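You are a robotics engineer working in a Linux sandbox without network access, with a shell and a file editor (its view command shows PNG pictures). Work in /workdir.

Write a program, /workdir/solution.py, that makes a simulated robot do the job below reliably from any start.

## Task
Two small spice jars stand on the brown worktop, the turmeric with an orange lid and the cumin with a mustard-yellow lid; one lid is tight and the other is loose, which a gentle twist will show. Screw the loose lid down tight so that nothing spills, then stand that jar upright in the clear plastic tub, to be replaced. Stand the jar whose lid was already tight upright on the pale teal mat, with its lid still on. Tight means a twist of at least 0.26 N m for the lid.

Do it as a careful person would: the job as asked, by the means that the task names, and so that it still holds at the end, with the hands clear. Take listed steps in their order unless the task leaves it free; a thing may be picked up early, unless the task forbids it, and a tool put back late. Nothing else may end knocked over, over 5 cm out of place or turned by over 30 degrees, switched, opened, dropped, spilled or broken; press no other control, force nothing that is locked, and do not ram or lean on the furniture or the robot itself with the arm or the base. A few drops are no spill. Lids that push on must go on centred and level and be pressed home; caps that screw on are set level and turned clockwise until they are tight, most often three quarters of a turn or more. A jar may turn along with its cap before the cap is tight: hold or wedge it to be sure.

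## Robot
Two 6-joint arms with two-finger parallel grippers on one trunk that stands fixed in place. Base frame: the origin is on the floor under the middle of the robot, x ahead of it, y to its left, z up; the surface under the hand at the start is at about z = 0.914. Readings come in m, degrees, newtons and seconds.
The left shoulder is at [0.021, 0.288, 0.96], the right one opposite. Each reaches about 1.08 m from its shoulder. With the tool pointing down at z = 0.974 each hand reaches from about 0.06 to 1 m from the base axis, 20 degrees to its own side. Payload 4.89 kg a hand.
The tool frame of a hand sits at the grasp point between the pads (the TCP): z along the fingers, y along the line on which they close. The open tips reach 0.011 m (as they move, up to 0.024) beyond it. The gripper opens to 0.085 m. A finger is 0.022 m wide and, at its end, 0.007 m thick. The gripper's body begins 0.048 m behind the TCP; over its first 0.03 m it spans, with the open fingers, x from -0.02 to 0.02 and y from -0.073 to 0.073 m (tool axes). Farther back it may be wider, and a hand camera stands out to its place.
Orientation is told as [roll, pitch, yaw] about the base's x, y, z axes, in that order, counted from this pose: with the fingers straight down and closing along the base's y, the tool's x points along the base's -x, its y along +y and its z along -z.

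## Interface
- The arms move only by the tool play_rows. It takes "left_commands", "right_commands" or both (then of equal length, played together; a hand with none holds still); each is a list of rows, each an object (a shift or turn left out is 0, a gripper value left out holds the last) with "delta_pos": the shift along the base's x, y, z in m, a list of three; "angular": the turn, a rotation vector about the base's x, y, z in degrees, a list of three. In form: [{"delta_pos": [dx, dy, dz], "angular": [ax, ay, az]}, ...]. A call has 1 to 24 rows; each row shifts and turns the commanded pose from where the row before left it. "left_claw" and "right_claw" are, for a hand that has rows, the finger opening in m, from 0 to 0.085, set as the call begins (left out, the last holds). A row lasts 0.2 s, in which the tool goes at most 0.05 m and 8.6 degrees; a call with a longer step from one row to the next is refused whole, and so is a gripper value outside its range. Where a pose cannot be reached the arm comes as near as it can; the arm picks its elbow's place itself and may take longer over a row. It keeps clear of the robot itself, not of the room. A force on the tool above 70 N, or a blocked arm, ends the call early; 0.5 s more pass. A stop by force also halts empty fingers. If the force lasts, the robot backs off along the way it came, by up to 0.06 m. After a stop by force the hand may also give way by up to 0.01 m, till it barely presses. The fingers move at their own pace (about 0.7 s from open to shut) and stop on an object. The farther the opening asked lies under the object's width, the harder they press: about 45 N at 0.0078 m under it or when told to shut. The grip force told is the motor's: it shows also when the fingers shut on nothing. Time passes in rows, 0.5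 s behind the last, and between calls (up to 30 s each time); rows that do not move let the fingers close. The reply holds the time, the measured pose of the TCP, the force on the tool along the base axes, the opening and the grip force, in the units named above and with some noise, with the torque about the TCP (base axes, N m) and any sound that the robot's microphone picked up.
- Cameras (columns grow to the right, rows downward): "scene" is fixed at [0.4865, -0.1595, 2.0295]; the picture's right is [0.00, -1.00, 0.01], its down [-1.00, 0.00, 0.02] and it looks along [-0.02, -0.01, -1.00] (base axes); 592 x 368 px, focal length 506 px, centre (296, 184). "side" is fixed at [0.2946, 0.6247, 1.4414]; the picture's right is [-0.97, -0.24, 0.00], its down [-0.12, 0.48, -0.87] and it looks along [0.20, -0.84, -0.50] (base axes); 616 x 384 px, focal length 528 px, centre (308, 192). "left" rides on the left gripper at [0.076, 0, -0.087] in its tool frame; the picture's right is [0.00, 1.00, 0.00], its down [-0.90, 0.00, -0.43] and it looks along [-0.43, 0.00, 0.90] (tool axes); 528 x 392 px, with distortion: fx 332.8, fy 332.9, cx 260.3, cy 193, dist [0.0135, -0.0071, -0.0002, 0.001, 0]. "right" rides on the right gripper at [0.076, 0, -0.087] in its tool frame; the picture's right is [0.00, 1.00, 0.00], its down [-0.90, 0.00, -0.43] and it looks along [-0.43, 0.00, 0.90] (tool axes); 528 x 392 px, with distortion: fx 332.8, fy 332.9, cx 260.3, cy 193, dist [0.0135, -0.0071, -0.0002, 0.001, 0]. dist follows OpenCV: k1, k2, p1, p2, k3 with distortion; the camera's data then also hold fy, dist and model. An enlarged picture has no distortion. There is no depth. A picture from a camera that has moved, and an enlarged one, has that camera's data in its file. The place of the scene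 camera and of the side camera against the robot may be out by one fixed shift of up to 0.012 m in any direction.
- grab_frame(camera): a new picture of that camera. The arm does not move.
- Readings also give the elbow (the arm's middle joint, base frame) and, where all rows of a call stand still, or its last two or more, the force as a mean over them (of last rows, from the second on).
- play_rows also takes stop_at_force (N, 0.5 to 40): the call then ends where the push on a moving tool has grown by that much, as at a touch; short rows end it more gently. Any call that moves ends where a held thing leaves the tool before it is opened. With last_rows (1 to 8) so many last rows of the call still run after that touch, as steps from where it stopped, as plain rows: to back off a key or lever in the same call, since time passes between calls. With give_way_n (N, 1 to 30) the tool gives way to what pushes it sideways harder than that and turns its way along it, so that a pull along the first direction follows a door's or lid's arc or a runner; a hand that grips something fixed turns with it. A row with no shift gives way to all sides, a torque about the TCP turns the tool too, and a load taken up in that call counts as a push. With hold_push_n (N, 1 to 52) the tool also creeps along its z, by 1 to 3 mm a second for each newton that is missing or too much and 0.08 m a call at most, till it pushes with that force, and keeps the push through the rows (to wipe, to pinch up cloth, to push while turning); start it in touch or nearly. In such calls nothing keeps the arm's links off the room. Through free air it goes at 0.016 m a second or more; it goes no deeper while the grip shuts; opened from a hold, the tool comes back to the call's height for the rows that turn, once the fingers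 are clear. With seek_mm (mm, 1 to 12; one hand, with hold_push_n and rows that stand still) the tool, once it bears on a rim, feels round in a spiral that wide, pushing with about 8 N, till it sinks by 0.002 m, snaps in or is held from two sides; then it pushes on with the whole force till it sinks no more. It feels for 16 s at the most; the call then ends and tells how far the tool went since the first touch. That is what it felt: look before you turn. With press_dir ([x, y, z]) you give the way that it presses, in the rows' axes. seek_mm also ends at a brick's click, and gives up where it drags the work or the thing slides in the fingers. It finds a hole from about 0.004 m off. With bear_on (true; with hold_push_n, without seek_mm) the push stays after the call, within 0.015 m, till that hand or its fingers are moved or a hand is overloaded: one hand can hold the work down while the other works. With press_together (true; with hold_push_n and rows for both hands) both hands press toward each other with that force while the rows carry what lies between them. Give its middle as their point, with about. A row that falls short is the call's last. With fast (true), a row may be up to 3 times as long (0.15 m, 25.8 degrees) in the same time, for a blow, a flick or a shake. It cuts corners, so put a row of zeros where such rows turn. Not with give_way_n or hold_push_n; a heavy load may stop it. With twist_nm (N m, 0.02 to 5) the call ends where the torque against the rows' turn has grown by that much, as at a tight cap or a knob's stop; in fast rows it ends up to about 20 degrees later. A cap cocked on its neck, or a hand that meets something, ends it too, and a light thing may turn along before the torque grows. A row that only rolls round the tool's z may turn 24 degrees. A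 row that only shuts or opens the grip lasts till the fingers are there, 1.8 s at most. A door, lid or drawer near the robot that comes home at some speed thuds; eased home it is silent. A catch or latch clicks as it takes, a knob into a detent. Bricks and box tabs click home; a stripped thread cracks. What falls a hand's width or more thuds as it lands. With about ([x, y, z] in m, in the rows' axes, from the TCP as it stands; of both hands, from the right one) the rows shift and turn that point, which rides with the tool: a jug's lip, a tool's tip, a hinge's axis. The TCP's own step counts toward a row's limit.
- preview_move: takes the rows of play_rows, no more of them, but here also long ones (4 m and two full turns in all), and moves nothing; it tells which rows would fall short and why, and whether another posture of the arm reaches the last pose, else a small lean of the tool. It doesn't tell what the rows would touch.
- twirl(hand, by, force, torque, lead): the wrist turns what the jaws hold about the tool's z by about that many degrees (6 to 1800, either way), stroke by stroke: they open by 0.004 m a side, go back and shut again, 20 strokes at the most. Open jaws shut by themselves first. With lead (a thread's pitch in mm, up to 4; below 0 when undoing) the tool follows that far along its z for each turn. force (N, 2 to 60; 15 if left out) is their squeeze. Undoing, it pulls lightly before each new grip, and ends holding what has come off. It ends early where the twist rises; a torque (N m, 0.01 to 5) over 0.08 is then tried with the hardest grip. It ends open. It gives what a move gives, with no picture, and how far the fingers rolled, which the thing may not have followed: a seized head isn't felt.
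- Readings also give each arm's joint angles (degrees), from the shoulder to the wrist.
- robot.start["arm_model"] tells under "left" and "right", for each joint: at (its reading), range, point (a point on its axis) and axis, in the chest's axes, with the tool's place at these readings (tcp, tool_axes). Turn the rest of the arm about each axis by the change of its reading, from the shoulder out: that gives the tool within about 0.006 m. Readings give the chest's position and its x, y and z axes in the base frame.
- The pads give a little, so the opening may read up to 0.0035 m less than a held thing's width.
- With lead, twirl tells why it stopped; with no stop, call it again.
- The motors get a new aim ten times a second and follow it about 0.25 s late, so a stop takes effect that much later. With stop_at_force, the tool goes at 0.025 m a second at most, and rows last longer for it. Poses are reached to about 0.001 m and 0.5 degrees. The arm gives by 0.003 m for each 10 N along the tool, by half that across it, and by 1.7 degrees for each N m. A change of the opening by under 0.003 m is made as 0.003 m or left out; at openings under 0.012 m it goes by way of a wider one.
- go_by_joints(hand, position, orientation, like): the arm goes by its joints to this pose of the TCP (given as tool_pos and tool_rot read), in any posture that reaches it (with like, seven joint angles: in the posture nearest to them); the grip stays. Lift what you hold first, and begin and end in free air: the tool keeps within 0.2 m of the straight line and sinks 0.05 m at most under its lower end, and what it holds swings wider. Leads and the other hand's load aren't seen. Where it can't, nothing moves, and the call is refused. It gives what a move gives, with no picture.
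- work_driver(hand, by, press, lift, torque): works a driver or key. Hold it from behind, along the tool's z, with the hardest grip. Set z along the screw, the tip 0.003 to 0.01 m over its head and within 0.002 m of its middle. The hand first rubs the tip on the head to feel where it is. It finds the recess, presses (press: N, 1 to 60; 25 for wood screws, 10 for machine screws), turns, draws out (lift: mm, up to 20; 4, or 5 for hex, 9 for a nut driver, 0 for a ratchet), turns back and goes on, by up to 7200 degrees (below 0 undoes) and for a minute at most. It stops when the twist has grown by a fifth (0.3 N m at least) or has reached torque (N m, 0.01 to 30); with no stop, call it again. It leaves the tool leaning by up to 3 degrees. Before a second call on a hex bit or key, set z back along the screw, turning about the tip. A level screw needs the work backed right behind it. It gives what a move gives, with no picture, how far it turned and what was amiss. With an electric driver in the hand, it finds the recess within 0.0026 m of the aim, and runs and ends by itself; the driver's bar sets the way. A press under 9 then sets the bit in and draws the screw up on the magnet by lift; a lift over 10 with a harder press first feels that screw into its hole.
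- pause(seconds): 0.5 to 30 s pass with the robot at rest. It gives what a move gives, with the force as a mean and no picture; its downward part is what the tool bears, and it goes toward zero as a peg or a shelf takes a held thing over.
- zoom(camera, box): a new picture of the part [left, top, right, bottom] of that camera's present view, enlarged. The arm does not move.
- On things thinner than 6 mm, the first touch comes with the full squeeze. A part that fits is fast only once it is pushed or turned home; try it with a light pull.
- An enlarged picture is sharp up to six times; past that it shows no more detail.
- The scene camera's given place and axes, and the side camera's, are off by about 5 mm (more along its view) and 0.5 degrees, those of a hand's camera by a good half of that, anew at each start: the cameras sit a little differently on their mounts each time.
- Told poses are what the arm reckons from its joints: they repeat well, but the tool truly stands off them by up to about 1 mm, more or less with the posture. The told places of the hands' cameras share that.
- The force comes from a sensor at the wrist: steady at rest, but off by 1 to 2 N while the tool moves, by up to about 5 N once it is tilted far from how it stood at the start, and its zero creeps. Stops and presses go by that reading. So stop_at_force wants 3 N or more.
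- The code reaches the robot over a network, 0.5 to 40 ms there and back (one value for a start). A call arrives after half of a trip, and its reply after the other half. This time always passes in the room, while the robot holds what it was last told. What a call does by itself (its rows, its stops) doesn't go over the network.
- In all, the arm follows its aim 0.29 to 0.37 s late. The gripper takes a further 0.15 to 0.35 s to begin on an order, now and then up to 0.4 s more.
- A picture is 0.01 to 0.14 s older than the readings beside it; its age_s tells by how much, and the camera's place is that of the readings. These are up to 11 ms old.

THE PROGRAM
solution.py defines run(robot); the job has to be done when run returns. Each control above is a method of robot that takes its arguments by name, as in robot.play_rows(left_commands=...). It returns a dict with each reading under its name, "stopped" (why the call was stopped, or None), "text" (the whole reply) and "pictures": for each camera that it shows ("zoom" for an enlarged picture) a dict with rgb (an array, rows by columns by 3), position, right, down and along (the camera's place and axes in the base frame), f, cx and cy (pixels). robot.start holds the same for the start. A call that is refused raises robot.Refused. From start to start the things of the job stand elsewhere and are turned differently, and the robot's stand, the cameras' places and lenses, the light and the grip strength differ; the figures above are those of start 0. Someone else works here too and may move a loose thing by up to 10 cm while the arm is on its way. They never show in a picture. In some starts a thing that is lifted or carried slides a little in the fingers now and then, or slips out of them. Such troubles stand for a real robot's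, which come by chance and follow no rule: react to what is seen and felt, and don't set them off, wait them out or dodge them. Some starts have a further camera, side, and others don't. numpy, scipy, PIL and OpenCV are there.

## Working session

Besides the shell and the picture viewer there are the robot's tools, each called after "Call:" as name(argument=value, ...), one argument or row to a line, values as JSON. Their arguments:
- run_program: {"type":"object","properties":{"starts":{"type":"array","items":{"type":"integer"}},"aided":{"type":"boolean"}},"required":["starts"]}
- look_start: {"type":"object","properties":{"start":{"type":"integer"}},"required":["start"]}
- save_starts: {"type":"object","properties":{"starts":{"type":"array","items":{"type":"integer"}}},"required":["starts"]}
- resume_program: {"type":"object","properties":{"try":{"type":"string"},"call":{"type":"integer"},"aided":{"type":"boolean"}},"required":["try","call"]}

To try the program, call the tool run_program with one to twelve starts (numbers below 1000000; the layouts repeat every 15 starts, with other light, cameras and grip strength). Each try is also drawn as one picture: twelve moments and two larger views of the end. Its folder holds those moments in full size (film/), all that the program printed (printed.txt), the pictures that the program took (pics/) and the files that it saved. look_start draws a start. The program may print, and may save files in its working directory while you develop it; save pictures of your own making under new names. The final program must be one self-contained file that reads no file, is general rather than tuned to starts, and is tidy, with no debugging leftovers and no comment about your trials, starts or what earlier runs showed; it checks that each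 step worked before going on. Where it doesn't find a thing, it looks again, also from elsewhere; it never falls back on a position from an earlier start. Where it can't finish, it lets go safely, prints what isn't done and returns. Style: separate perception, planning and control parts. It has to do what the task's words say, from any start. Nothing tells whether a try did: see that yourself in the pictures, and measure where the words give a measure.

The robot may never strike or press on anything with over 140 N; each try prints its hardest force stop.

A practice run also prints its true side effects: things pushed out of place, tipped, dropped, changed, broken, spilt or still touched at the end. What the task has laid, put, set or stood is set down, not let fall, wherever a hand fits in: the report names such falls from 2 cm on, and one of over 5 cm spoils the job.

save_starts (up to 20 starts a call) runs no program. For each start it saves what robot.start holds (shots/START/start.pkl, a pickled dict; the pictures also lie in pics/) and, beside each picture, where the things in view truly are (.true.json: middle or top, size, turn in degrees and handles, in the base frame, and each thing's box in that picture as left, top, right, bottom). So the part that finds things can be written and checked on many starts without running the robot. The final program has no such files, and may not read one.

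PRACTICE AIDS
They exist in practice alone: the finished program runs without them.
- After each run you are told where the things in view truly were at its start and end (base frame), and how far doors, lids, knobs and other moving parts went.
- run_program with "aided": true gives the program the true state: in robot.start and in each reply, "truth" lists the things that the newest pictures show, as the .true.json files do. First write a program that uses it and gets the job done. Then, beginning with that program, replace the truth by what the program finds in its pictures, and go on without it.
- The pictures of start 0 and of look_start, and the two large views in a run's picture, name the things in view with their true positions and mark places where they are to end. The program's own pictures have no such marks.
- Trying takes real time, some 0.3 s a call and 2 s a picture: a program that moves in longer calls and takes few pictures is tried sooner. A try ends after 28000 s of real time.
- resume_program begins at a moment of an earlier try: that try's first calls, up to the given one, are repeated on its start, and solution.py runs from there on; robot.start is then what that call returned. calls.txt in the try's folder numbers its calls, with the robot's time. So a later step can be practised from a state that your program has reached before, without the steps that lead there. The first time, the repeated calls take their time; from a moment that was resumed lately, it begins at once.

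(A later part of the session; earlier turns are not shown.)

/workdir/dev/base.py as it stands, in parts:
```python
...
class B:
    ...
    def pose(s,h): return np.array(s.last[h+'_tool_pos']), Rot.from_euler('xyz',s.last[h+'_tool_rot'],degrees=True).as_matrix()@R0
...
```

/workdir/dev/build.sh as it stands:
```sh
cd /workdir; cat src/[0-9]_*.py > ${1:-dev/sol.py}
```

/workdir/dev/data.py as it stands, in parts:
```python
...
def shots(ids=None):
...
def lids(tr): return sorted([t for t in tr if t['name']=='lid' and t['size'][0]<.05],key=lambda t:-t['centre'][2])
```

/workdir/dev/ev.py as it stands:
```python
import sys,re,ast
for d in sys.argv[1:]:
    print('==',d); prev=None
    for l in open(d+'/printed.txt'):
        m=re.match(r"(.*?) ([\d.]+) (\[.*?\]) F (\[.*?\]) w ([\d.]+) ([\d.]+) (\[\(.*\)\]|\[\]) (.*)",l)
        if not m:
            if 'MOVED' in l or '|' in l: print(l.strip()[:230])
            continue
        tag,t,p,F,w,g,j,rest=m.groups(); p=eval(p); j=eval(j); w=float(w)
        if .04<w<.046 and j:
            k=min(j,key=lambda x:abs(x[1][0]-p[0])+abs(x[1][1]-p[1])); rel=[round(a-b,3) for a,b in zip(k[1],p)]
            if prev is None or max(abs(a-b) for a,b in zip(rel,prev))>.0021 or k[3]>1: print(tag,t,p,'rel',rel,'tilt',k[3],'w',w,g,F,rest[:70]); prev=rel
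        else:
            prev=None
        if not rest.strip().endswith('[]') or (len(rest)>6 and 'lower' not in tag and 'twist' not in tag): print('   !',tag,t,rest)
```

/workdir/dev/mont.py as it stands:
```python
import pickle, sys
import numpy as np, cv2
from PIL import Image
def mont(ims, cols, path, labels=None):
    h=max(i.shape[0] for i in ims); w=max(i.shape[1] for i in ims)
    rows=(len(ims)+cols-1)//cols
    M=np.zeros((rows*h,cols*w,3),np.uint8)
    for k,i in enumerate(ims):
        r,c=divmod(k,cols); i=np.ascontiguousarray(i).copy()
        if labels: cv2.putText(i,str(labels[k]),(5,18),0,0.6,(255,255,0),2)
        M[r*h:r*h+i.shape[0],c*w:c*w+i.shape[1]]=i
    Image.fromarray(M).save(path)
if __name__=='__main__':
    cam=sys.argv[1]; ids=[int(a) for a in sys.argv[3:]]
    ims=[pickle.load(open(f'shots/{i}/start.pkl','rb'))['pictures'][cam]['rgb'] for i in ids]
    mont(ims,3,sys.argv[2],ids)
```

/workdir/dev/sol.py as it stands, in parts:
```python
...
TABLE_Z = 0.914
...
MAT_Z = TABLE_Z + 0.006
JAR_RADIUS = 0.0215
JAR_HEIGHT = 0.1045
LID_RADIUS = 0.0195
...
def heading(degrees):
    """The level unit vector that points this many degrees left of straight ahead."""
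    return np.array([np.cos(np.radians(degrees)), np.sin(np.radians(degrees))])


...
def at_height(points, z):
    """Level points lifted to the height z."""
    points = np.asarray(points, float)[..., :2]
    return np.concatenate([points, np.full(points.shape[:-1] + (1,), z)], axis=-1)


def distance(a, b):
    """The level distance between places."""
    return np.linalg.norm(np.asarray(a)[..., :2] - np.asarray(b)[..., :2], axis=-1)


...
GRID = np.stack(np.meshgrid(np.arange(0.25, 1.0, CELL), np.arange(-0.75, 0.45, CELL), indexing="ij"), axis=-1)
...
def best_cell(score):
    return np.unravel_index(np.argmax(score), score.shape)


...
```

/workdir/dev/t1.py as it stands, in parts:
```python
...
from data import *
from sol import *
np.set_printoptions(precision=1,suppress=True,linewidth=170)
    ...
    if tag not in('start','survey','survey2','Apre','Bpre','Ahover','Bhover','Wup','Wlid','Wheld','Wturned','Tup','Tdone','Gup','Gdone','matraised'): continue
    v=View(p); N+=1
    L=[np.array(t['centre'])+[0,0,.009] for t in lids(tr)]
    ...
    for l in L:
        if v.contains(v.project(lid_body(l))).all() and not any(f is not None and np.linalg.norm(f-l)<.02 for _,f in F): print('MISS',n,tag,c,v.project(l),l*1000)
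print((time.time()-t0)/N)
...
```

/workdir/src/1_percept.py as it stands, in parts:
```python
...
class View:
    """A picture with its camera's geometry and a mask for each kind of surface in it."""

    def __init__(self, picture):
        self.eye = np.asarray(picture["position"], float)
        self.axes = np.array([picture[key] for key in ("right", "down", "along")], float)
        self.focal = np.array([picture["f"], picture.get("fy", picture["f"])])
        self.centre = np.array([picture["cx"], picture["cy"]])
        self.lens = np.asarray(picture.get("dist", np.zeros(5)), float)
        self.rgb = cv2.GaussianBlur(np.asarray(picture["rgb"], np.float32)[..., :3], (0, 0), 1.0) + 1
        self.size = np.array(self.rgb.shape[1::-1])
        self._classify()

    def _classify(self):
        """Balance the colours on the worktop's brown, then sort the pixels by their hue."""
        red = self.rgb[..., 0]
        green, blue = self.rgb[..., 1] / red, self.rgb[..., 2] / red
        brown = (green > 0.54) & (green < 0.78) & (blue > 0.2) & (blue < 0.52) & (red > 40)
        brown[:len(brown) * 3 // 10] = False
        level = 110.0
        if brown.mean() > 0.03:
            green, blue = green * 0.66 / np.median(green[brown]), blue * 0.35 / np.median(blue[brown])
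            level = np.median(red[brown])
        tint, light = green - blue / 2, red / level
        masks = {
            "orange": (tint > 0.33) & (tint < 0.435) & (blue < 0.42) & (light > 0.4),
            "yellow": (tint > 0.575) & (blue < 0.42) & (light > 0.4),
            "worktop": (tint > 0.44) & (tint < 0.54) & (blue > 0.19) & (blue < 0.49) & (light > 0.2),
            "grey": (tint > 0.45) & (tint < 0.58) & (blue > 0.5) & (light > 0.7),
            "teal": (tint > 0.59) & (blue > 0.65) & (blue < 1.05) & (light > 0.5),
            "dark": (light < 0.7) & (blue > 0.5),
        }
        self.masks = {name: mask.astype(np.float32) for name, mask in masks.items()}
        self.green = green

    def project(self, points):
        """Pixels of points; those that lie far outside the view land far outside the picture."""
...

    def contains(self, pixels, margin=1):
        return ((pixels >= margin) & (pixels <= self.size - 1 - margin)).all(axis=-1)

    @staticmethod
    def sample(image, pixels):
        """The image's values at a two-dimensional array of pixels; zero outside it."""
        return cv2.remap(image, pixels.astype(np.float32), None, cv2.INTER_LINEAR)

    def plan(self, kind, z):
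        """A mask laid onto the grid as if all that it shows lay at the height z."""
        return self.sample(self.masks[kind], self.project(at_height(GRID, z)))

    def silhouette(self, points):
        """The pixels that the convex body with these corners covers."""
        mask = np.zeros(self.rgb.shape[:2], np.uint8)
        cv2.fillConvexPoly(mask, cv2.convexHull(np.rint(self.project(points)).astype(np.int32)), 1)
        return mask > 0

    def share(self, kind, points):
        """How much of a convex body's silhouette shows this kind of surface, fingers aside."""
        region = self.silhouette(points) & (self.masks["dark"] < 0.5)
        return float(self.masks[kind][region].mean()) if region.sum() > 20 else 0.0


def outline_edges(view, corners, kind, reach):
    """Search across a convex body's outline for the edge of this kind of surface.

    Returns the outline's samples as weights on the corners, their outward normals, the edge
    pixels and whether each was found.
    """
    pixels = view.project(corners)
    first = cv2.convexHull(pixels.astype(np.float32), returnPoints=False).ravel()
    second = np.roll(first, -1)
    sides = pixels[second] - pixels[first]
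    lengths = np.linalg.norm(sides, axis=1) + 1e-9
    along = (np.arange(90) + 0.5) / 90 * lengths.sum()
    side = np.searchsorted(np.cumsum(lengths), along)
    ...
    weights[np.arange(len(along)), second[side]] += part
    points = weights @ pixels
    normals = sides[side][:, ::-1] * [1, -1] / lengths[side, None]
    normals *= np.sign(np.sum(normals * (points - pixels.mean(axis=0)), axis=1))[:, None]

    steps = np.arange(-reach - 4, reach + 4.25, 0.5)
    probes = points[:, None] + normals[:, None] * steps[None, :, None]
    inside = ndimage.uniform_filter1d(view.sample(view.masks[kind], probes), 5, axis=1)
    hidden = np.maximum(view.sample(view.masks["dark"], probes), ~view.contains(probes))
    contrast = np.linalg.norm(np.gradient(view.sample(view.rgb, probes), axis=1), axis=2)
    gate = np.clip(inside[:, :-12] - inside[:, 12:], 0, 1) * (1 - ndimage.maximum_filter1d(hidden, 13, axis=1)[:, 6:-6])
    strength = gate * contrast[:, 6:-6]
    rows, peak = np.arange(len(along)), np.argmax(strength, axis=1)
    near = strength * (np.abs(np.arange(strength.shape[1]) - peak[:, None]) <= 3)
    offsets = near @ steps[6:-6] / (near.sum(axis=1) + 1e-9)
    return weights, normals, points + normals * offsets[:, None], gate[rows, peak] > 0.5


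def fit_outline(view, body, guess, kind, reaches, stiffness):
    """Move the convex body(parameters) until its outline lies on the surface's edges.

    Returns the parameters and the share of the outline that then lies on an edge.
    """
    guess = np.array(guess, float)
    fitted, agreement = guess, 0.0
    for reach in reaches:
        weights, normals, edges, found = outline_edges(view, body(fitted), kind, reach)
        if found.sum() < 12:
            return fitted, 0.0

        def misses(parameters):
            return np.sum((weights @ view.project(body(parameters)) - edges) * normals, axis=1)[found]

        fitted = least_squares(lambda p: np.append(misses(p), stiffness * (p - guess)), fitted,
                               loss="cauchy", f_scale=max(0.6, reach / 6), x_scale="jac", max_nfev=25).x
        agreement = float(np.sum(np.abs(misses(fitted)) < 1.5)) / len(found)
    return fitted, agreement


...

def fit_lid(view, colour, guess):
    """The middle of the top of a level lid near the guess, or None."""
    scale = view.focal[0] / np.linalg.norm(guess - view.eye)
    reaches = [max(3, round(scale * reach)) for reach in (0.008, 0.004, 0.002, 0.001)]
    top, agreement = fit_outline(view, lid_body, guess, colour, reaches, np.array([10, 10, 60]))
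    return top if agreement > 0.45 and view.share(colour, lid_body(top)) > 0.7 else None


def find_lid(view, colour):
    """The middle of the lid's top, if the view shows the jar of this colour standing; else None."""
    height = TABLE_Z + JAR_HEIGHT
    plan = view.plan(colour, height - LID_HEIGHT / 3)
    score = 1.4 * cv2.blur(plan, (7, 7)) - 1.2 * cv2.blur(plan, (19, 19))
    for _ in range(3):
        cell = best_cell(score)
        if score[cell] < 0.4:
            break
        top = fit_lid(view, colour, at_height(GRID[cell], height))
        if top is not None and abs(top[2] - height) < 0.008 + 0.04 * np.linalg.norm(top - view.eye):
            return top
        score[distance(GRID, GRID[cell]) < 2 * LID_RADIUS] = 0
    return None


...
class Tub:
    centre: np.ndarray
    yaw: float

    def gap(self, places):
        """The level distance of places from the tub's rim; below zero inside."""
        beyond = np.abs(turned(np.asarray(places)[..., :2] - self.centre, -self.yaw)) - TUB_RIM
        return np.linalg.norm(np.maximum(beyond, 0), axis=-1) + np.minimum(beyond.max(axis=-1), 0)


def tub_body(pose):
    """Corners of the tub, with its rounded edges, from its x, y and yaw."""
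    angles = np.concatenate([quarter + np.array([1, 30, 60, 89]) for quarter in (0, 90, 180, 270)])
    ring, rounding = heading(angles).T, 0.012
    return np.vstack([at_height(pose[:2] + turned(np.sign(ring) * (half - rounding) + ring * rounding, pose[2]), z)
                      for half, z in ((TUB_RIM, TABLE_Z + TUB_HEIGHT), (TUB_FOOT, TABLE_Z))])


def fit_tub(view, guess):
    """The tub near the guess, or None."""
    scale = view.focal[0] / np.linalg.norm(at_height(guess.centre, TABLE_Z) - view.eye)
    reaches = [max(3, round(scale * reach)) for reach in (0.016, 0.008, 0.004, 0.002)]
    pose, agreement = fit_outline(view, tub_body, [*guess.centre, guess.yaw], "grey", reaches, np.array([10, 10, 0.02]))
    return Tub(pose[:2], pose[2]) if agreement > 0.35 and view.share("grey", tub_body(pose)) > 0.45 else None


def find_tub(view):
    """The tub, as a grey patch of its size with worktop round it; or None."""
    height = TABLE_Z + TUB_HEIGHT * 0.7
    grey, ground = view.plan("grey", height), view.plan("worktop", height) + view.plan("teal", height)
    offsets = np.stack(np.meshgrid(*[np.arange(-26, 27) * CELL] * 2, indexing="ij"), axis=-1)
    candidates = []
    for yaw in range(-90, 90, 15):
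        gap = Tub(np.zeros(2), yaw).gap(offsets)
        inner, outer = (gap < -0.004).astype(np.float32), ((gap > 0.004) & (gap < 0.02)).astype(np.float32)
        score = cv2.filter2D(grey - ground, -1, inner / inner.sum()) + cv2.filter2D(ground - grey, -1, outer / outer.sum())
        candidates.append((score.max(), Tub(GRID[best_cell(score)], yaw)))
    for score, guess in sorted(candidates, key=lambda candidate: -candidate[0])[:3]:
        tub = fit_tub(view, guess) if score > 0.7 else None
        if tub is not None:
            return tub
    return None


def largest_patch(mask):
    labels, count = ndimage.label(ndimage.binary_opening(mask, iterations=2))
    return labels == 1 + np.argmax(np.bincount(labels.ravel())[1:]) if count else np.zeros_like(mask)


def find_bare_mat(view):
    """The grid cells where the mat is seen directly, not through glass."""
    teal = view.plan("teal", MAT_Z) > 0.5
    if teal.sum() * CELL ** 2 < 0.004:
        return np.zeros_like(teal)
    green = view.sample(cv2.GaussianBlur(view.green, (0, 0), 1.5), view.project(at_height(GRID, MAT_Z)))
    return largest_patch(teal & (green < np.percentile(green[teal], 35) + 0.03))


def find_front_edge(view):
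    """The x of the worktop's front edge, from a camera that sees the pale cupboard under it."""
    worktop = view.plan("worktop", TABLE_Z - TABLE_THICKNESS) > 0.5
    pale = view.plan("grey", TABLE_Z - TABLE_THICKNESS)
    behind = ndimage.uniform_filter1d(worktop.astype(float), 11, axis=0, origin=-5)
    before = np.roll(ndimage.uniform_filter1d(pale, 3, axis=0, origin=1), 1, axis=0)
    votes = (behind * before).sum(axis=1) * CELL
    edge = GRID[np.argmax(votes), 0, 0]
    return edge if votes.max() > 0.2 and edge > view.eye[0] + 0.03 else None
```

View /workdir/dev/m1.png

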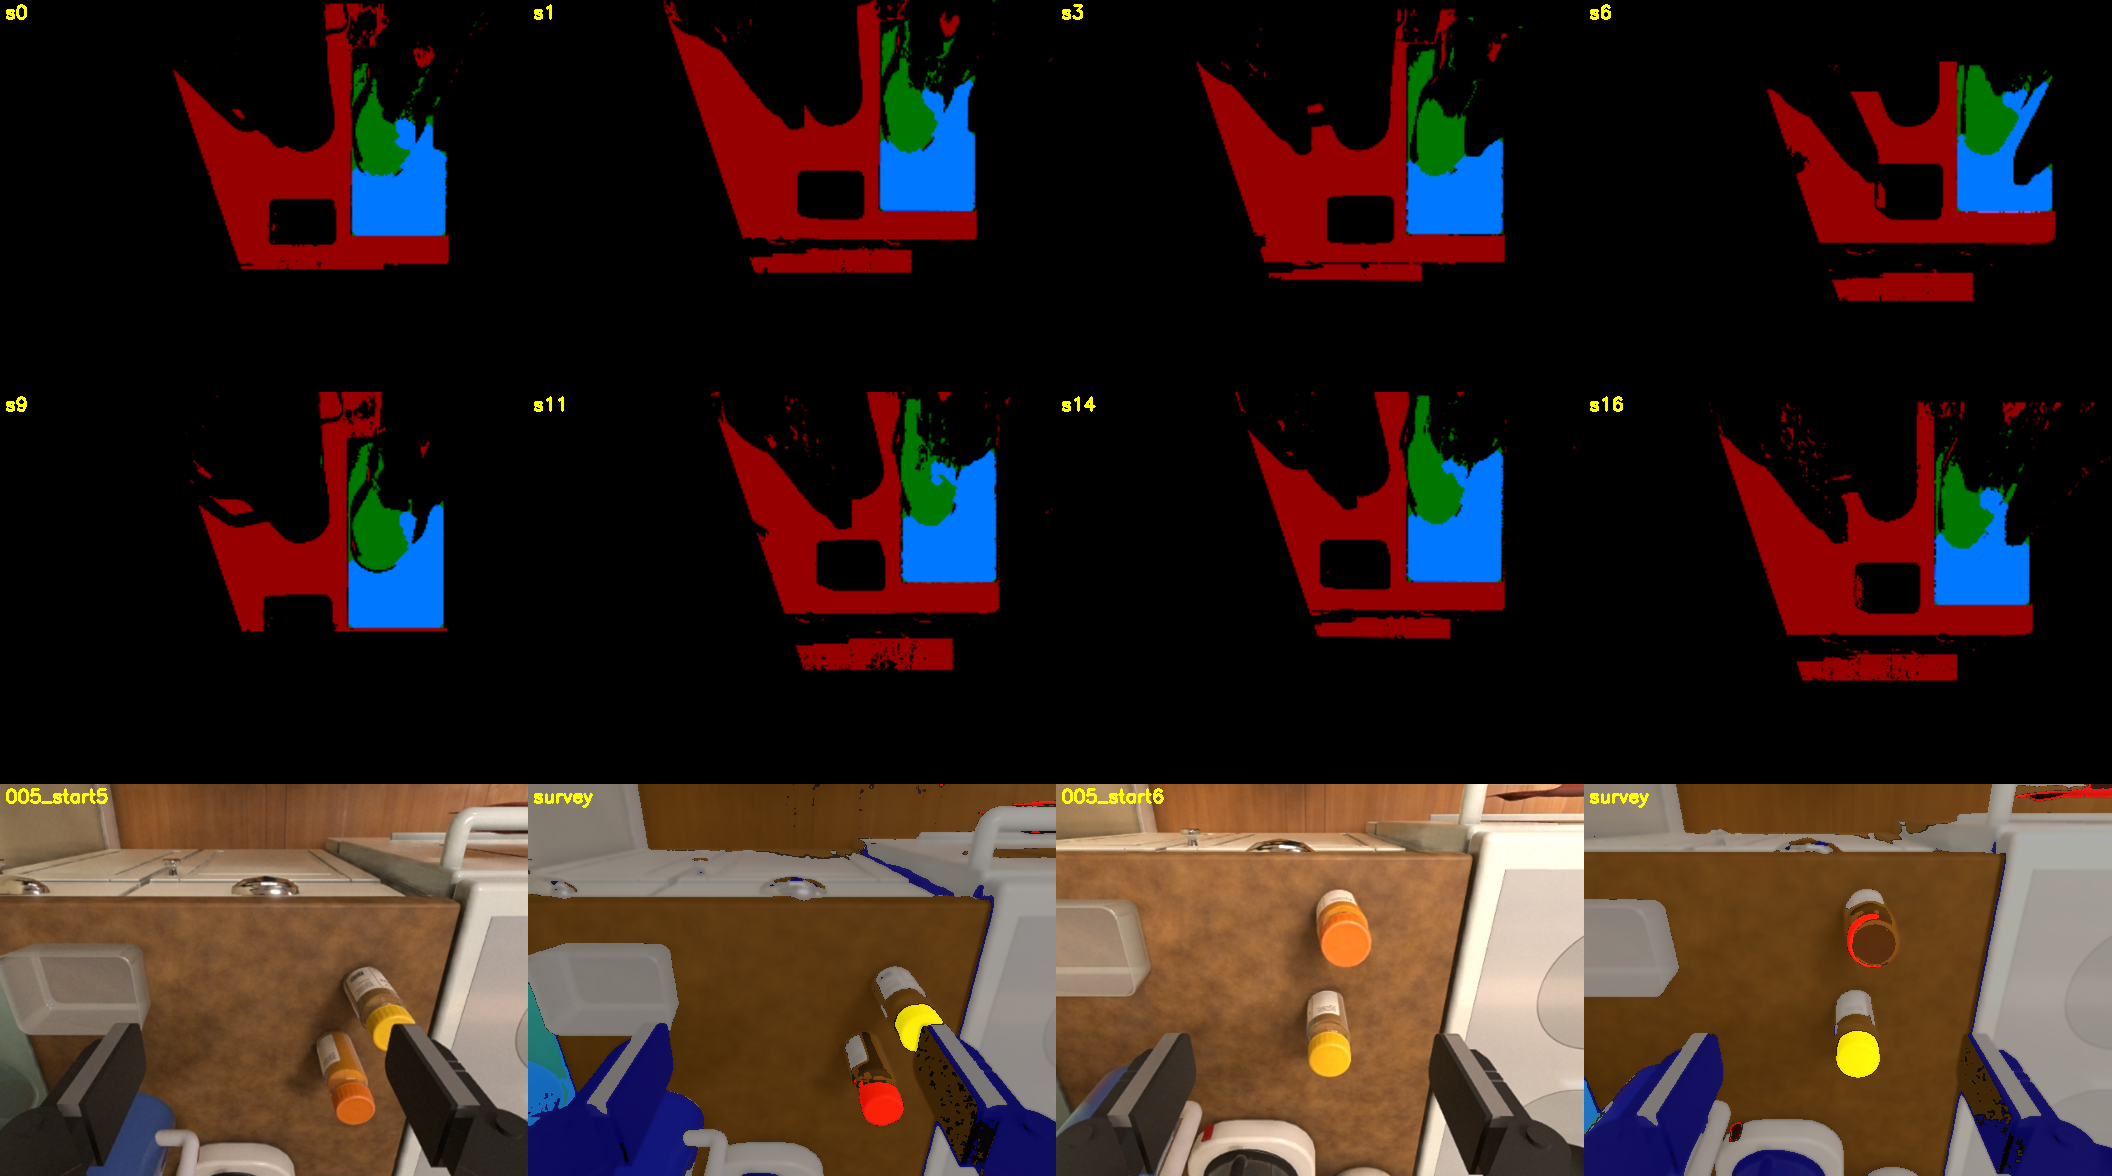

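```bash
cd /workdir; ls runs/005_start1/pics | wc -l; ls runs/005_start1/pics | head -8; wc -l runs/005_start1/calls.txt; grep -n "keys\|pics" runs/002_start0/printed.txt | head -5 | cut -c1-700; grep -n -A14 "^--- play_rows" runs/00[234]_start0/printed.txt | head -40 | cut -c1-330; grep -h "twist\|sound\|heard" runs/005_start1/printed.txt | cut -c1-400 | head
```

```text
92
000_left.json
000_left.png
000_right.json
000_right.png
000_scene.json
000_scene.png
000_side.json
000_side.png
103 runs/005_start1/calls.txt
1:/workdir/runs/002_start0 ['.link', 'solution.py', 'printed.txt', 'pics'] True ['Refused', 'start']
24: keys ['stopped', 'text', 't', 'left_tool_pos', 'left_tool_rot', 'left_wrist_force', 'left_ft_torque', 'left_width', 'left_grip_force', 'left_joint angles', 'left_elbow', 'right_tool_pos', 'right_tool_rot', 'right_wrist_force', 'right_ft_torque', 'right_width', 'right_grip_force', 'right_joint angles', 'right_elbow', "left joints allow a turn about the tool's z of", 'chest position', 'chest axes', 'truth', 'pictures'] pics []
46: keys ['stopped', 'text', 't', 'left_tool_pos', 'left_tool_rot', 'left_wrist_force', 'left_ft_torque', 'left_width', 'left_grip_force', 'left_joint angles', 'left_elbow', 'right_tool_pos', 'right_tool_rot', 'right_wrist_force', 'right_ft_torque', 'right_width', 'right_grip_force', 'right_joint angles', 'right_elbow', 'chest position', 'chest axes', 'truth', 'pictures'] pics []
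49: keys ['stopped', 'text', 'taken', 'truth', 'pictures'] pics ['side']
54: keys ['stopped', 'text', '2.02 times; it has an f, cx and cy of its own', 'truth', 'pictures'] pics ['zoom']
runs/002_start0/printed.txt:3:--- play_rows 
runs/002_start0/printed.txt-4- t: 2.4
runs/002_start0/printed.txt-5-left_tool_pos: [0.3798, 0.2799, 1.1592]
runs/002_start0/printed.txt-6-left_tool_rot: [-0.1, -0.1, 0.0]
runs/002_start0/printed.txt-7-left_wrist_force: [0.2, 0.0, -0.4]
runs/002_start0/printed.txt-8-left_ft_torque: [0.0, 0.04, 0.0]
runs/002_start0/printed.txt-9-left_width: 0.0851
runs/002_start0/printed.txt-10-left_grip_force: 0.0
runs/002_start0/printed.txt-11-left_joint angles: [1.0, -23.1, 0.0, 105.8, 82.8, 89.9, 1.0]
runs/002_start0/printed.txt-12-left_elbow: [-0.1069, 0.416, 1.3511]
runs/002_start0/printed.txt-13-right_tool_pos: [0.4951, -0.3633, 1.2099]
runs/002_start0/printed.txt-14-right_tool_rot: [0.0, -0.1, 0.0]
runs/002_start0/printed.txt-15-right_wrist_force: [-0.1, -0.1, 0.2]
runs/002_start0/printed.txt-16-right_ft_torque: [0.02, -0.01, 0.0]
runs/002_start0/printed.txt-17-right_width: 0.0851
--
runs/002_start0/printed.txt:55:--- play_rows 
runs/002_start0/printed.txt-56- t: 14.3
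runs/002_start0/printed.txt-57-left_tool_pos: [0.3444, 0.0705, 1.0366]
runs/002_start0/printed.txt-58-left_tool_rot: [-0.4, 86.9, 159.5]
runs/002_start0/printed.txt-59-left_wrist_force: [-2.5, -2.5, -4.5]
runs/002_start0/printed.txt-60-left_ft_torque: [-0.2, -0.71, 0.42]
runs/002_start0/printed.txt-61-left_width: 0.0851
runs/002_start0/printed.txt-62-left_grip_force: 0.0
runs/002_start0/printed.txt-63-left_joint angles: [48.4, -10.1, 0.0, 135.8, 32.2, -118.3, 1.7]
runs/002_start0/printed.txt-64-left_elbow: [0.005, 0.4709, 1.3781]
runs/002_start0/printed.txt-65-right_tool_pos: [0.612, -0.0152, 0.9843]
runs/002_start0/printed.txt-66-right_tool_rot: [-0.1, 0.0, 0.0]
runs/002_start0/printed.txt-67-right_wrist_force: [0.1, 1.0, 0.1]
runs/002_start0/printed.txt-68-right_ft_torque: [-0.14, 0.02, 0.01]
runs/002_start0/printed.txt-69-right_width: 0.0652
--
runs/002_start0/printed.txt:78:--- play_rows 
runs/002_start0/printed.txt-79- t: 16.6
runs/002_start0/printed.txt-80-left_tool_pos: [0.3444, 0.0705, 1.0366]
runs/002_start0/printed.txt-81-left_tool_rot: [-0.4, 86.9, 159.5]
runs/002_start0/printed.txt-82-left_wrist_force: [-2.2, -2.6, -4.5]
runs/002_start0/printed.txt-83-left_mean force: [-2.38, -2.65, -4.61]
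runs/002_start0/printed.txt-84-left_ft_torque: [-0.19, -0.71, 0.42]
runs/002_start0/printed.txt-85-left_width: 0.0851
twist 47.6 [0.5073, -0.1098, 1.0188] F [-1.1, -3.5, 0.3] w 0.0384 43.7 [('spi', [0.507, -0.11, 0.964], -5.0, 0), ('spi', [0.512, 0.063, 0.964], -64.0, 0)]  []
twist 59.8 [0.5075, -0.1096, 1.0192] F [-0.3, -0.1, 0.4] w 0.0384 42.9 [('spi', [0.507, -0.11, 0.964], -5.0, 0), ('spi', [0.512, 0.063, 0.964], -64.0, 0)] stopped in row 7 (right hand): the torque grew by the amount asked; the commanded pose is  []
```

```bash
cd /workdir; python dev/ev.py runs/005_start1 runs/005_start4 runs/005_start6 | cut -c1-200 | head -70
```

```text
== runs/005_start1
grip 17.5 [0.5798, 0.0499, 0.9847] rel [0.0, 0.0, -0.021] tilt 0 w 0.042 43.7 [-0.2, -0.5, 0.8]  []
lift 18.6 [0.5798, 0.0497, 0.9988] rel [0.0, 0.0, -0.035] tilt 0 w 0.0417 44.0 [-0.5, -0.1, -0.9]  []
grip 80.7 [0.5066, -0.1098, 0.9858] rel [0.0, -0.0, -0.022] tilt 0 w 0.0429 43.8 [-0.3, -1.5, 1.0]  []
beside 83.1 [0.5392, -0.1405, 1.0013] rel [-0.004, 0.002, -0.036] tilt 4 w 0.0429 43.2 [-0.2, 0.7, 1.0]  []
look tubbeside right 83.1 [0.5392, -0.1405, 1.0013] rel [-0.004, 0.002, -0.036] tilt 4 w 0.0429 43.2 [-0.2, 0.7, 1.0]  []
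raise 84.4 [0.5401, -0.1397, 1.0539] rel [-0.004, 0.001, -0.036] tilt 4 w 0.0429 43.7 [0.1, 0.1, -1.4]  []
look tubraised right 84.4 [0.5401, -0.1397, 1.0539] rel [-0.004, 0.001, -0.036] tilt 4 w 0.0429 43.7 [0.1, 0.1, -1.4]  []
over 86.3 [0.5401, -0.2502, 1.0551] rel [-0.004, 0.001, -0.036] tilt 4 w 0.0429 43.8 [-0.2, 0.1, -1.5]  []
look tubover right 86.3 [0.5401, -0.2502, 1.0551] rel [-0.004, 0.001, -0.036] tilt 4 w 0.0429 43.8 [-0.2, 0.1, -1.5]  []
look Tabove right 86.3 [0.5401, -0.2502, 1.0551] rel [-0.004, 0.001, -0.036] tilt 4 w 0.0429 43.8 [-0.2, 0.1, -1.5]  []
look Tabove left 86.3 [0.5401, -0.2502, 1.0551] rel [-0.004, 0.001, -0.036] tilt 4 w 0.0429 43.8 [-0.2, 0.1, -1.5]  []
lower 89.4 [0.5411, -0.2499, 1.0053] rel [-0.005, 0.001, -0.036] tilt 4 w 0.0429 43.6 [-0.6, 0.0, 2.0] stopped in row 13 (right hand): the force on the tool changed by as mu
grip 103.5 [0.5118, 0.0631, 0.9844] rel [0.0, -0.0, -0.02] tilt 0 w 0.0429 43.6 [-0.5, -0.9, 0.7]  []
== runs/005_start4
grip 17.0 [0.6259, -0.0201, 0.9845] rel [0.0, 0.0, -0.021] tilt 0 w 0.0423 39.5 [0.1, -0.2, 0.7]  []
grip 75.4 [0.5571, -0.02, 0.9855] rel [-0.001, 0.001, -0.022] tilt 0 w 0.0428 39.9 [0.6, 0.1, 0.5]  []
grip 99.6 [0.7084, -0.0299, 0.9841] rel [0.001, 0.001, -0.02] tilt 0 w 0.0428 39.8 [0.2, 0.2, 0.2]  []
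lift 100.6 [0.7097, -0.0296, 1.001] rel [0.0, 0.001, -0.037] tilt 0 w 0.0423 10.3 [0.1, 0.1, -0.3]  []
== runs/005_start6
grip 17.3 [0.5097, -0.0363, 0.985] rel [0.0, -0.001, -0.021] tilt 0 w 0.0432 32.9 [-0.3, 0.3, 0.6]  []
grip 77.7 [0.5068, 0.0201, 0.9845] rel [0.0, -0.0, -0.021] tilt 0 w 0.0416 32.5 [0.2, 0.2, 0.2]  []
beside 81.7 [0.5411, -0.1902, 0.9991] rel [-0.0, -0.001, -0.026] tilt 0 w 0.0416 32.7 [0.1, 0.3, -1.6]  []
grip 103.3 [0.621, -0.0458, 0.985] rel [0.0, -0.0, -0.021] tilt 0 w 0.0422 32.9 [0.3, 0.4, 0.2]  []
```

```bash
cd /workdir; python - <<'E'
import re
s=open('src/1_percept.py').read()
s=s.replace('''    def __init__(self, picture):
        self.eye = np.asarray(picture["position"], float)
''','''    def __init__(self, picture, eye_error=0.0, in_the_way=()):
        self.eye = np.asarray(picture["position"], float) - eye_error
''')
s=s.replace('''        self._classify()

''','''        self._classify()
        self.open = np.ones(self.rgb.shape[:2], np.float32)
        for body in in_the_way:
            self.open[self.silhouette(body)] = 0

''')
s=s.replace('''        tint, light = green - blue / 2, red / level
''','''        tint, light = green - blue / 2, red / level
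        overexposed = (red > 248) & (blue < 0.3)
''')
s=s.replace('''"orange": (tint > 0.33) & (tint < 0.435) & (blue < 0.42) & (light > 0.4),''','''"orange": (tint > 0.33) & (tint < 0.435 + 0.06 * overexposed) & (blue < 0.42) & (light > 0.4),''')
s=s.replace('''    def plan(self, kind, z):
        """A mask laid onto the grid as if all that it shows lay at the height z."""
        return self.sample(self.masks[kind], self.project(at_height(GRID, z)))
''','''    def plan(self, mask, z):
        """A mask laid onto the grid as if all that it shows lay at the height z."""
        return self.sample(mask * self.open, self.project(at_height(GRID, z)))

    def shows(self, points):
        """The share of these points that lie in the picture with nothing of the hand before them."""
        return float(self.sample(self.open, self.project(points)[None]).mean())
''')
s=s.replace('''surface, fingers aside."""
        region = self.silhouette(points) & (self.masks["dark"] < 0.5)''','''surface, the hand aside."""
        region = self.silhouette(points) & (self.open > self.masks["dark"])''')
s=s.replace('''    pixels and whether each was found.''','''    pixels, whether each was found, and whether each sample can be seen at all.''')
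s=s.replace('''    hidden = np.maximum(view.sample(view.masks["dark"], probes), ~view.contains(probes))
''','''    visible = ndimage.minimum_filter1d(view.sample(view.open * (1 - view.masks["dark"]), probes), 13, axis=1)
''')
s=s.replace('''(1 - ndimage.maximum_filter1d(hidden, 13, axis=1)[:, 6:-6])''','''visible[:, 6:-6]''')
s=s.replace('''    return weights, normals, points + normals * offsets[:, None], gate[rows, peak] > 0.5
''','''    edges = points + normals * offsets[:, None]
    return weights, normals, edges, gate[rows, peak] > 0.5, visible[:, len(steps) // 2] > 0.5
''')
s=s.replace('''    Returns the parameters and the share of the outline that then lies on an edge.''','''    Returns the parameters and the share of the visible outline that then lies on an edge.''')
s=s.replace('weights, normals, edges, found = outline','weights, normals, edges, found, visible = outline')
s=s.replace('''        agreement = float(np.sum(np.abs(misses(fitted)) < 1.5)) / len(found)
''','''        agreement = np.sum(np.abs(misses(fitted)) < 1 + reach / 4) / max(visible.sum(), 0.6 * len(visible))
''')
s=s.replace('''    def contains(self, pixels, margin=1):
        return ((pixels >= margin) & (pixels <= self.size - 1 - margin)).all(axis=-1)

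''','').replace('''        self.size = np.array(self.rgb.shape[1::-1])
''','')
s=s.replace('view.plan(colour, ','view.plan(view.masks[colour], ')
s=s.replace('''    grey, ground = view.plan("grey", height), view.plan("worktop", height) + view.plan("teal", height)
''','''    contrast = view.plan(view.masks["grey"] - view.masks["worktop"] - view.masks["teal"], height)
''')
a=s.index('        score = cv2.filter2D(grey - ground'); b=s.index('def largest_patch')
s=s[:a]+'''        score = cv2.filter2D(contrast, -1, inner / inner.sum() - outer / outer.sum())
        candidates.append((score.max(), Tub(GRID[best_cell(score)], yaw)))
    candidates.sort(key=lambda candidate: -candidate[0])
    tubs = [fit_tub(view, guess) for score, guess in candidates[:5] if score > 0.7]
    return max(filter(None, tubs), key=lambda tub: tub.agreement, default=None)


'''+s[b:]
s=s.replace('''    yaw: float

''','''    yaw: float
    agreement: float = 0.0

''')
s=s.replace('''    return Tub(pose[:2], pose[2]) if agreement > 0.35 and view.share("grey", tub_body(pose)) > 0.45 else None''','''    if agreement < 0.6 or view.share("grey", tub_body(pose)) < 0.45:
        return None
    return Tub(pose[:2], (pose[2] + 90) % 180 - 90, agreement)''')
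s=s.replace('view.plan("teal", MAT_Z)','view.plan(view.masks["teal"], MAT_Z)').replace('view.plan("worktop", TABLE_Z - ','view.plan(view.masks["worktop"], TABLE_Z - ').replace('view.plan("grey", TABLE_Z - ','view.plan(view.masks["grey"], TABLE_Z - ')
s=s.replace('''def fit_lid(view''','''def jar_body(top, margin=0.0):
    """Corners of a whole upright jar, from the middle of its lid's top."""
    ring = at_height(heading(np.arange(0, 360, 20)).T, 0) * (JAR_RADIUS + margin)
    return np.vstack([top + ring + [0, 0, margin], top + ring - [0, 0, JAR_HEIGHT + margin]])


def finger_bodies(position, axes, width):
    """Corners of a hand's two fingers, with a margin."""
    outline = ((0.015, -0.002, 0.022), (0.015, 0.013, 0.022), (0.022, -0.002, -0.04), (0.022, 0.05, -0.04))
    return [position + np.array([(front * x, side * (width / 2 + y), z) for x, y, z in outline for front in (1, -1)]) @ axes.T
            for side in (1, -1)]


def lid_rim(view, colour, position, axes):
    """How far beyond the tool point the lower rim of a lid between the fingers lies, or None."""
    depths = np.arange(-0.03, 0.04, 0.0005)
    lines = np.array([at_height(np.tile(LID_RADIUS * heading(angle), (len(depths), 1)), 0) + np.outer(depths, [0, 0, 1])
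                      for angle in (-20, -10, 0, 10, 20)])
    coloured = view.sample(view.masks[colour], view.project(position + lines @ axes.T)).mean(axis=0) > 0.5
    runs, count = ndimage.label(ndimage.binary_closing(coloured, iterations=2))
    sizes = np.bincount(runs, minlength=2)[1:]
    return depths[runs == 1 + np.argmax(sizes)].max() if count and sizes.max() >= 8 else None


def fit_lid(view''')
s=s.replace('agreement > 0.45 and view.share(colour','agreement > 0.6 and view.share(colour')
open('src/1_percept.py','w').write(s)
E
sh dev/build.sh
cat >> dev/data.py <<'E'
def toolpose(s,h):
    from scipy.spatial.transform import Rotation as Rot
    return np.array(s[h+'_tool_pos']),Rot.from_euler('xyz',s[h+'_tool_rot'],degrees=True).as_matrix()@np.diag([-1.,1,-1]),s[h+'_width']
def mkview(sol,p,c,s):
    P,M,w=toolpose(s,c); b=sol.finger_bodies(P,M,w)
    if s[c+'_grip_force']>5 and w<.047: b.append(sol.jar_body(P+[0,0,.0335],.004))
    return sol.View(p,0,b)
def vis(v):
    o=v.rgb.copy()*.35
    for k,c in dict(orange=(255,0,0),yellow=(255,255,0),worktop=(70,40,0),grey=(120,120,120),teal=(0,120,120),dark=(0,0,120)).items(): o+=v.masks[k][...,None]*np.array(c)*.7
    o[...,1]+=(1-v.open)*60
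    return np.clip(o,0,255).astype(np.uint8)
E
sed -i 's/v=View(p); N+=1/v=mkview(sol,p,c,s); N+=1/; s/^from sol import \*/import sol; from sol import */; s/v.contains(v.project(lid_body(l))).all()/v.shows(lid_body(l))>.9/; /^for k in(.Ahover/d' dev/t1.py; python dev/t1.py
cat > dev/t2.py <<'E'
import sys,time,itertools; sys.path.insert(0,'dev')
from data import *
import sol; from sol import *
from mont import mont
R={};ims=[];lab=[];RIM=[]
for n,tag,c,p,tr,s in itertools.chain(shots(),runs()):
    if c!='right': continue
    v=mkview(sol,p,c,s)
    if (n,tag) in[('005_start6','survey'),('005_start5','survey'),('005_start5','Wturned'),('005_start1','tubover'),('005_start4','Bdown'),('005_start5','Aheld'),('s7','start'),('005_start3','tubbeside'),('005_start6','Ahover'),('005_start6','Wlid'),('005_start6','Aheld')]: ims+=[vis(v)]; lab+=[n+tag]
    P,M,w=toolpose(s,'right')
    if tag in('Adown','Aheld','Wabove','tubfar','tubbeside','tubover','Bdown','Bheld','matraised','Gabove'):
        col='yellow' if tag[0] in 'BmG' else 'orange'; r=lid_rim(v,col,P,M)
        L=min(lids(tr),key=lambda t:distance(t['centre'],P)); RIM.append((n[-1],tag,None if r is None else round((r-(P[2]-L['centre'][2]+.009))*1000,1)))
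    if tag not in('start','survey','tubfar','tubbeside','tubraised','tubover','Tup','matraised','Gup','Wup','survey2'): continue
    T=[t for t in tr if t['name']=='notions tub' and 'centre' in t]
    if not T: continue
    T=np.array(T[0]['centre'][:2])
    f=find_tub(v); g=fit_tub(v,Tub(T+[.006,-.008],5))
    R.setdefault(tag,[]).append(' '.join('-' if x is None else '%d,%d,%d/%.1f'%(*(x.centre-T)*1000,x.yaw,x.agreement) for x in (f,g))+' s%.1f'%v.shows(tub_body(np.r_[T,0])))
for k,r in R.items(): print(k,' | '.join(r))
for i in '123456': print(i,[x[2] for x in RIM if x[0]==i])
mont(ims,4,'dev/m1.png',lab)
E
python dev/t2.py | sed 's/np.float64//g'
```

```text
0.08296251822920407
start 38 mean [ 2.  -0.3 -2.5] sd [2.7 2.  3.4] max [8.3 5.  8.4]
survey 10 mean [ 1.1  0.2 -1.9] sd [2.4 2.  2.3] max [5.7 3.2 6.4]
Apre 11 mean [ 0.3 -0.9  0.2] sd [3.2 1.6 1.2] max [6.  3.1 2.3]
Ahover 10 mean [-0.7 -0.5  0.1] sd [3.3 2.1 3.1] max [7.2 4.4 8. ]
Wup 7 mean [-1.5 -0.7  2. ] sd [2.3 1.6 1.6] max [5.4 3.3 5.2]
Wlid 6 mean [-1.  -0.5  1.8] sd [2.5 1.8 1.1] max [5.4 3.3 3.1]
Wheld 6 mean [-1.3 -0.5  1.5] sd [2.4 1.8 0.9] max [5.5 2.8 2.8]
Wturned 12 mean [ 0.8 -1.2  1.4] sd [1.8 3.3 1.1] max [3.1 6.4 2.7]
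Tup 6 mean [-0.7 -0.9 -0. ] sd [2.8 1.5 1.1] max [5.5 3.3 2.1]
Tdone 6 mean [ 0.2 -0.8 -4.7] sd [2.8 1.5 1. ] max [4.8 3.1 6.5]
survey2 10 mean [ 0.9 -2.5 -2.4] sd [2.4 3.  2.2] max [4.4 7.1 5. ]
Bpre 6 mean [-0.3 -1.   1. ] sd [3.  1.4 1. ] max [5.5 3.  2. ]
Bhover 6 mean [-0.7 -0.9  1.3] sd [2.9 1.4 1.2] max [5.7 2.9 2.6]
matraised 6 mean [-0.8 -2.7 -1.2] sd [2.6 1.6 1.1] max [5.5 5.2 3. ]
Gup 6 mean [-0.7 -0.8  0.6] sd [2.9 1.5 1.2] max [5.7 2.8 1.8]
Gdone 12 mean [-0.3 -1.1 -2.2] sd [3.1 1.7 2. ] max [6.  3.8 5.7]
start -5,-5,0/1.0 -5,-5,0/1.0 s1.0 | 2,-4,0/1.0 2,-3,0/1.0 s1.0 | 0,-2,0/1.0 0,-2,0/1.0 s1.0 | -3,-2,0/1.0 -3,-2,0/1.0 s1.0 | - 3,0,0/0.9 s0.6 | -6,2,0/0.9 -5,0,0/0.9 s0.9 | 0,-2,0/0.9 0,-2,0/0.9 s0.9 | -3,1,0/0.8 -3,-1,0/0.7 s1.0 | -2,1,0/1.0 -2,1,0/1.0 s1.0 | -5,4,0/0.7 -5,4,0/0.7 s0.6 | 0,3,0/1.0 0,3,0/0.9 s0.9 | -5,-5,3/0.8 -3,-3,0/0.8 s0.9 | 0,-4,0/1.0 0,-4,0/0.9 s0.9 | 0,0,0/0.9 0,0,0/0.9 s1.0 | 0,-2,0/0.8 0,-2,0/0.7 s1.0 | 2,-1,1/0.8 2,-1,1/0.8 s1.0 | -3,-1,0/1.0 -3,-1,0/0.9 s0.9 | 1,0,1/1.0 1,0,0/0.9 s1.0 | -1,-2,0/1.0 -1,-1,0/1.0 s1.0 | 0,-2,0/0.9 0,-2,0/0.9 s0.9
survey 0,-3,0/1.0 0,-3,0/1.0 s0.9 | -1,0,0/1.0 0,0,0/0.9 s0.9 | -3,0,1/1.0 -3,0,0/0.9 s0.8 | 1,0,0/0.9 1,0,0/0.9 s0.6 | -7,0,0/0.9 -7,0,0/0.9 s0.7 | 0,-1,3/0.6 - s0.6
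Wup - -1,-2,0/0.7 s0.6 | - - s0.0 | - - s0.2 | - - s0.2 | -6,2,0/0.7 -6,2,0/0.7 s0.6 | - - s0.0
tubfar - - s0.2 | - - s0.0 | - - s0.0 | - - s0.0 | - - s0.2 | - - s0.0
tubbeside - - s0.3 | - - s0.3 | - - s0.3 | - - s0.3 | - - s0.3 | - - s0.3
tubraised 0,-1,1/0.7 - s0.7 | -1,1,0/0.6 -1,1,0/0.6 s0.7 | - - s0.7 | 0,3,0/0.6 0,3,0/0.6 s0.7 | -6,1,1/0.6 -6,1,1/0.6 s0.7 | - -3,0,0/0.6 s0.7
tubover 0,-3,0/1.0 0,-3,0/1.0 s0.8 | 0,-1,0/0.9 0,-1,0/0.9 s0.8 | -3,-1,0/0.8 -3,-1,0/0.8 s0.8 | 1,1,0/0.7 1,0,0/0.7 s0.8 | -6,1,0/0.7 -6,0,0/0.7 s0.8 | -2,-2,0/0.7 -2,-2,0/0.7 s0.8
Tup 0,-3,0/0.7 0,-3,0/0.7 s0.8 | 0,-1,0/0.8 0,-1,0/0.8 s0.8 | - - s0.8 | 0,0,0/0.7 0,0,0/0.7 s0.8 | - - s0.8 | - - s0.8
survey2 0,-2,-1/0.8 0,-2,-1/0.8 s0.9 | -1,0,0/0.8 -1,0,-1/0.9 s0.9 | -2,0,0/1.0 -2,0,0/0.9 s0.8 | - 1,1,0/0.9 s0.7 | - -7,0,0/0.8 s0.7 | -2,-3,0/0.6 - s0.6
matraised 0,-1,0/0.9 0,-1,0/0.8 s0.9 | 0,0,0/0.9 0,0,0/0.9 s0.9 | -3,0,0/0.8 -3,0,0/0.8 s0.9 | 1,1,0/0.9 1,1,0/0.9 s0.9 | -6,1,0/0.8 -6,1,0/0.8 s0.9 | -1,-1,0/0.8 -1,-1,0/0.8 s0.9
Gup 1,-5,0/0.8 1,-5,0/0.7 s0.6 | 0,-3,0/0.8 0,-4,0/0.7 s0.6 | -2,-3,0/0.7 -2,-3,0/0.7 s0.6 | 3,-1,-1/0.7 2,-1,0/0.7 s0.6 | - - s0.6 | 0,-3,-1/0.7 0,-3,0/0.7 s0.6
1 [(-2.7), (-1.8), (-2.6), (-3.2), (1.7), (1.4), (-3.3), (-2.9), (-2.6), (-2.3)]
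2 [(-2.2), (-1.7), (-1.0), (-0.7), (-0.9), (-0.6), (-0.3), (-0.0), (0.6), (0.3)]
3 [(0.1), (0.3), (0.5), (0.1), (0.3), (0.4), (1.2), (1.8), (1.5), (1.8)]
4 [(-5.0), (-4.8), (-4.6), (-4.1), (-4.2), (-4.3), (-4.4), (-4.5), (-5.4), (-5.4)]
5 [(4.5), (4.8), (5.0), (4.4), (4.9), (3.9), (4.5), (5.5), (4.5), (4.5)]
6 [(-3.0), (-2.9), (-3.9), (-3.3), (-2.6), (-2.4), (-2.4), (-1.6), (-1.7), (-1.7)]
```

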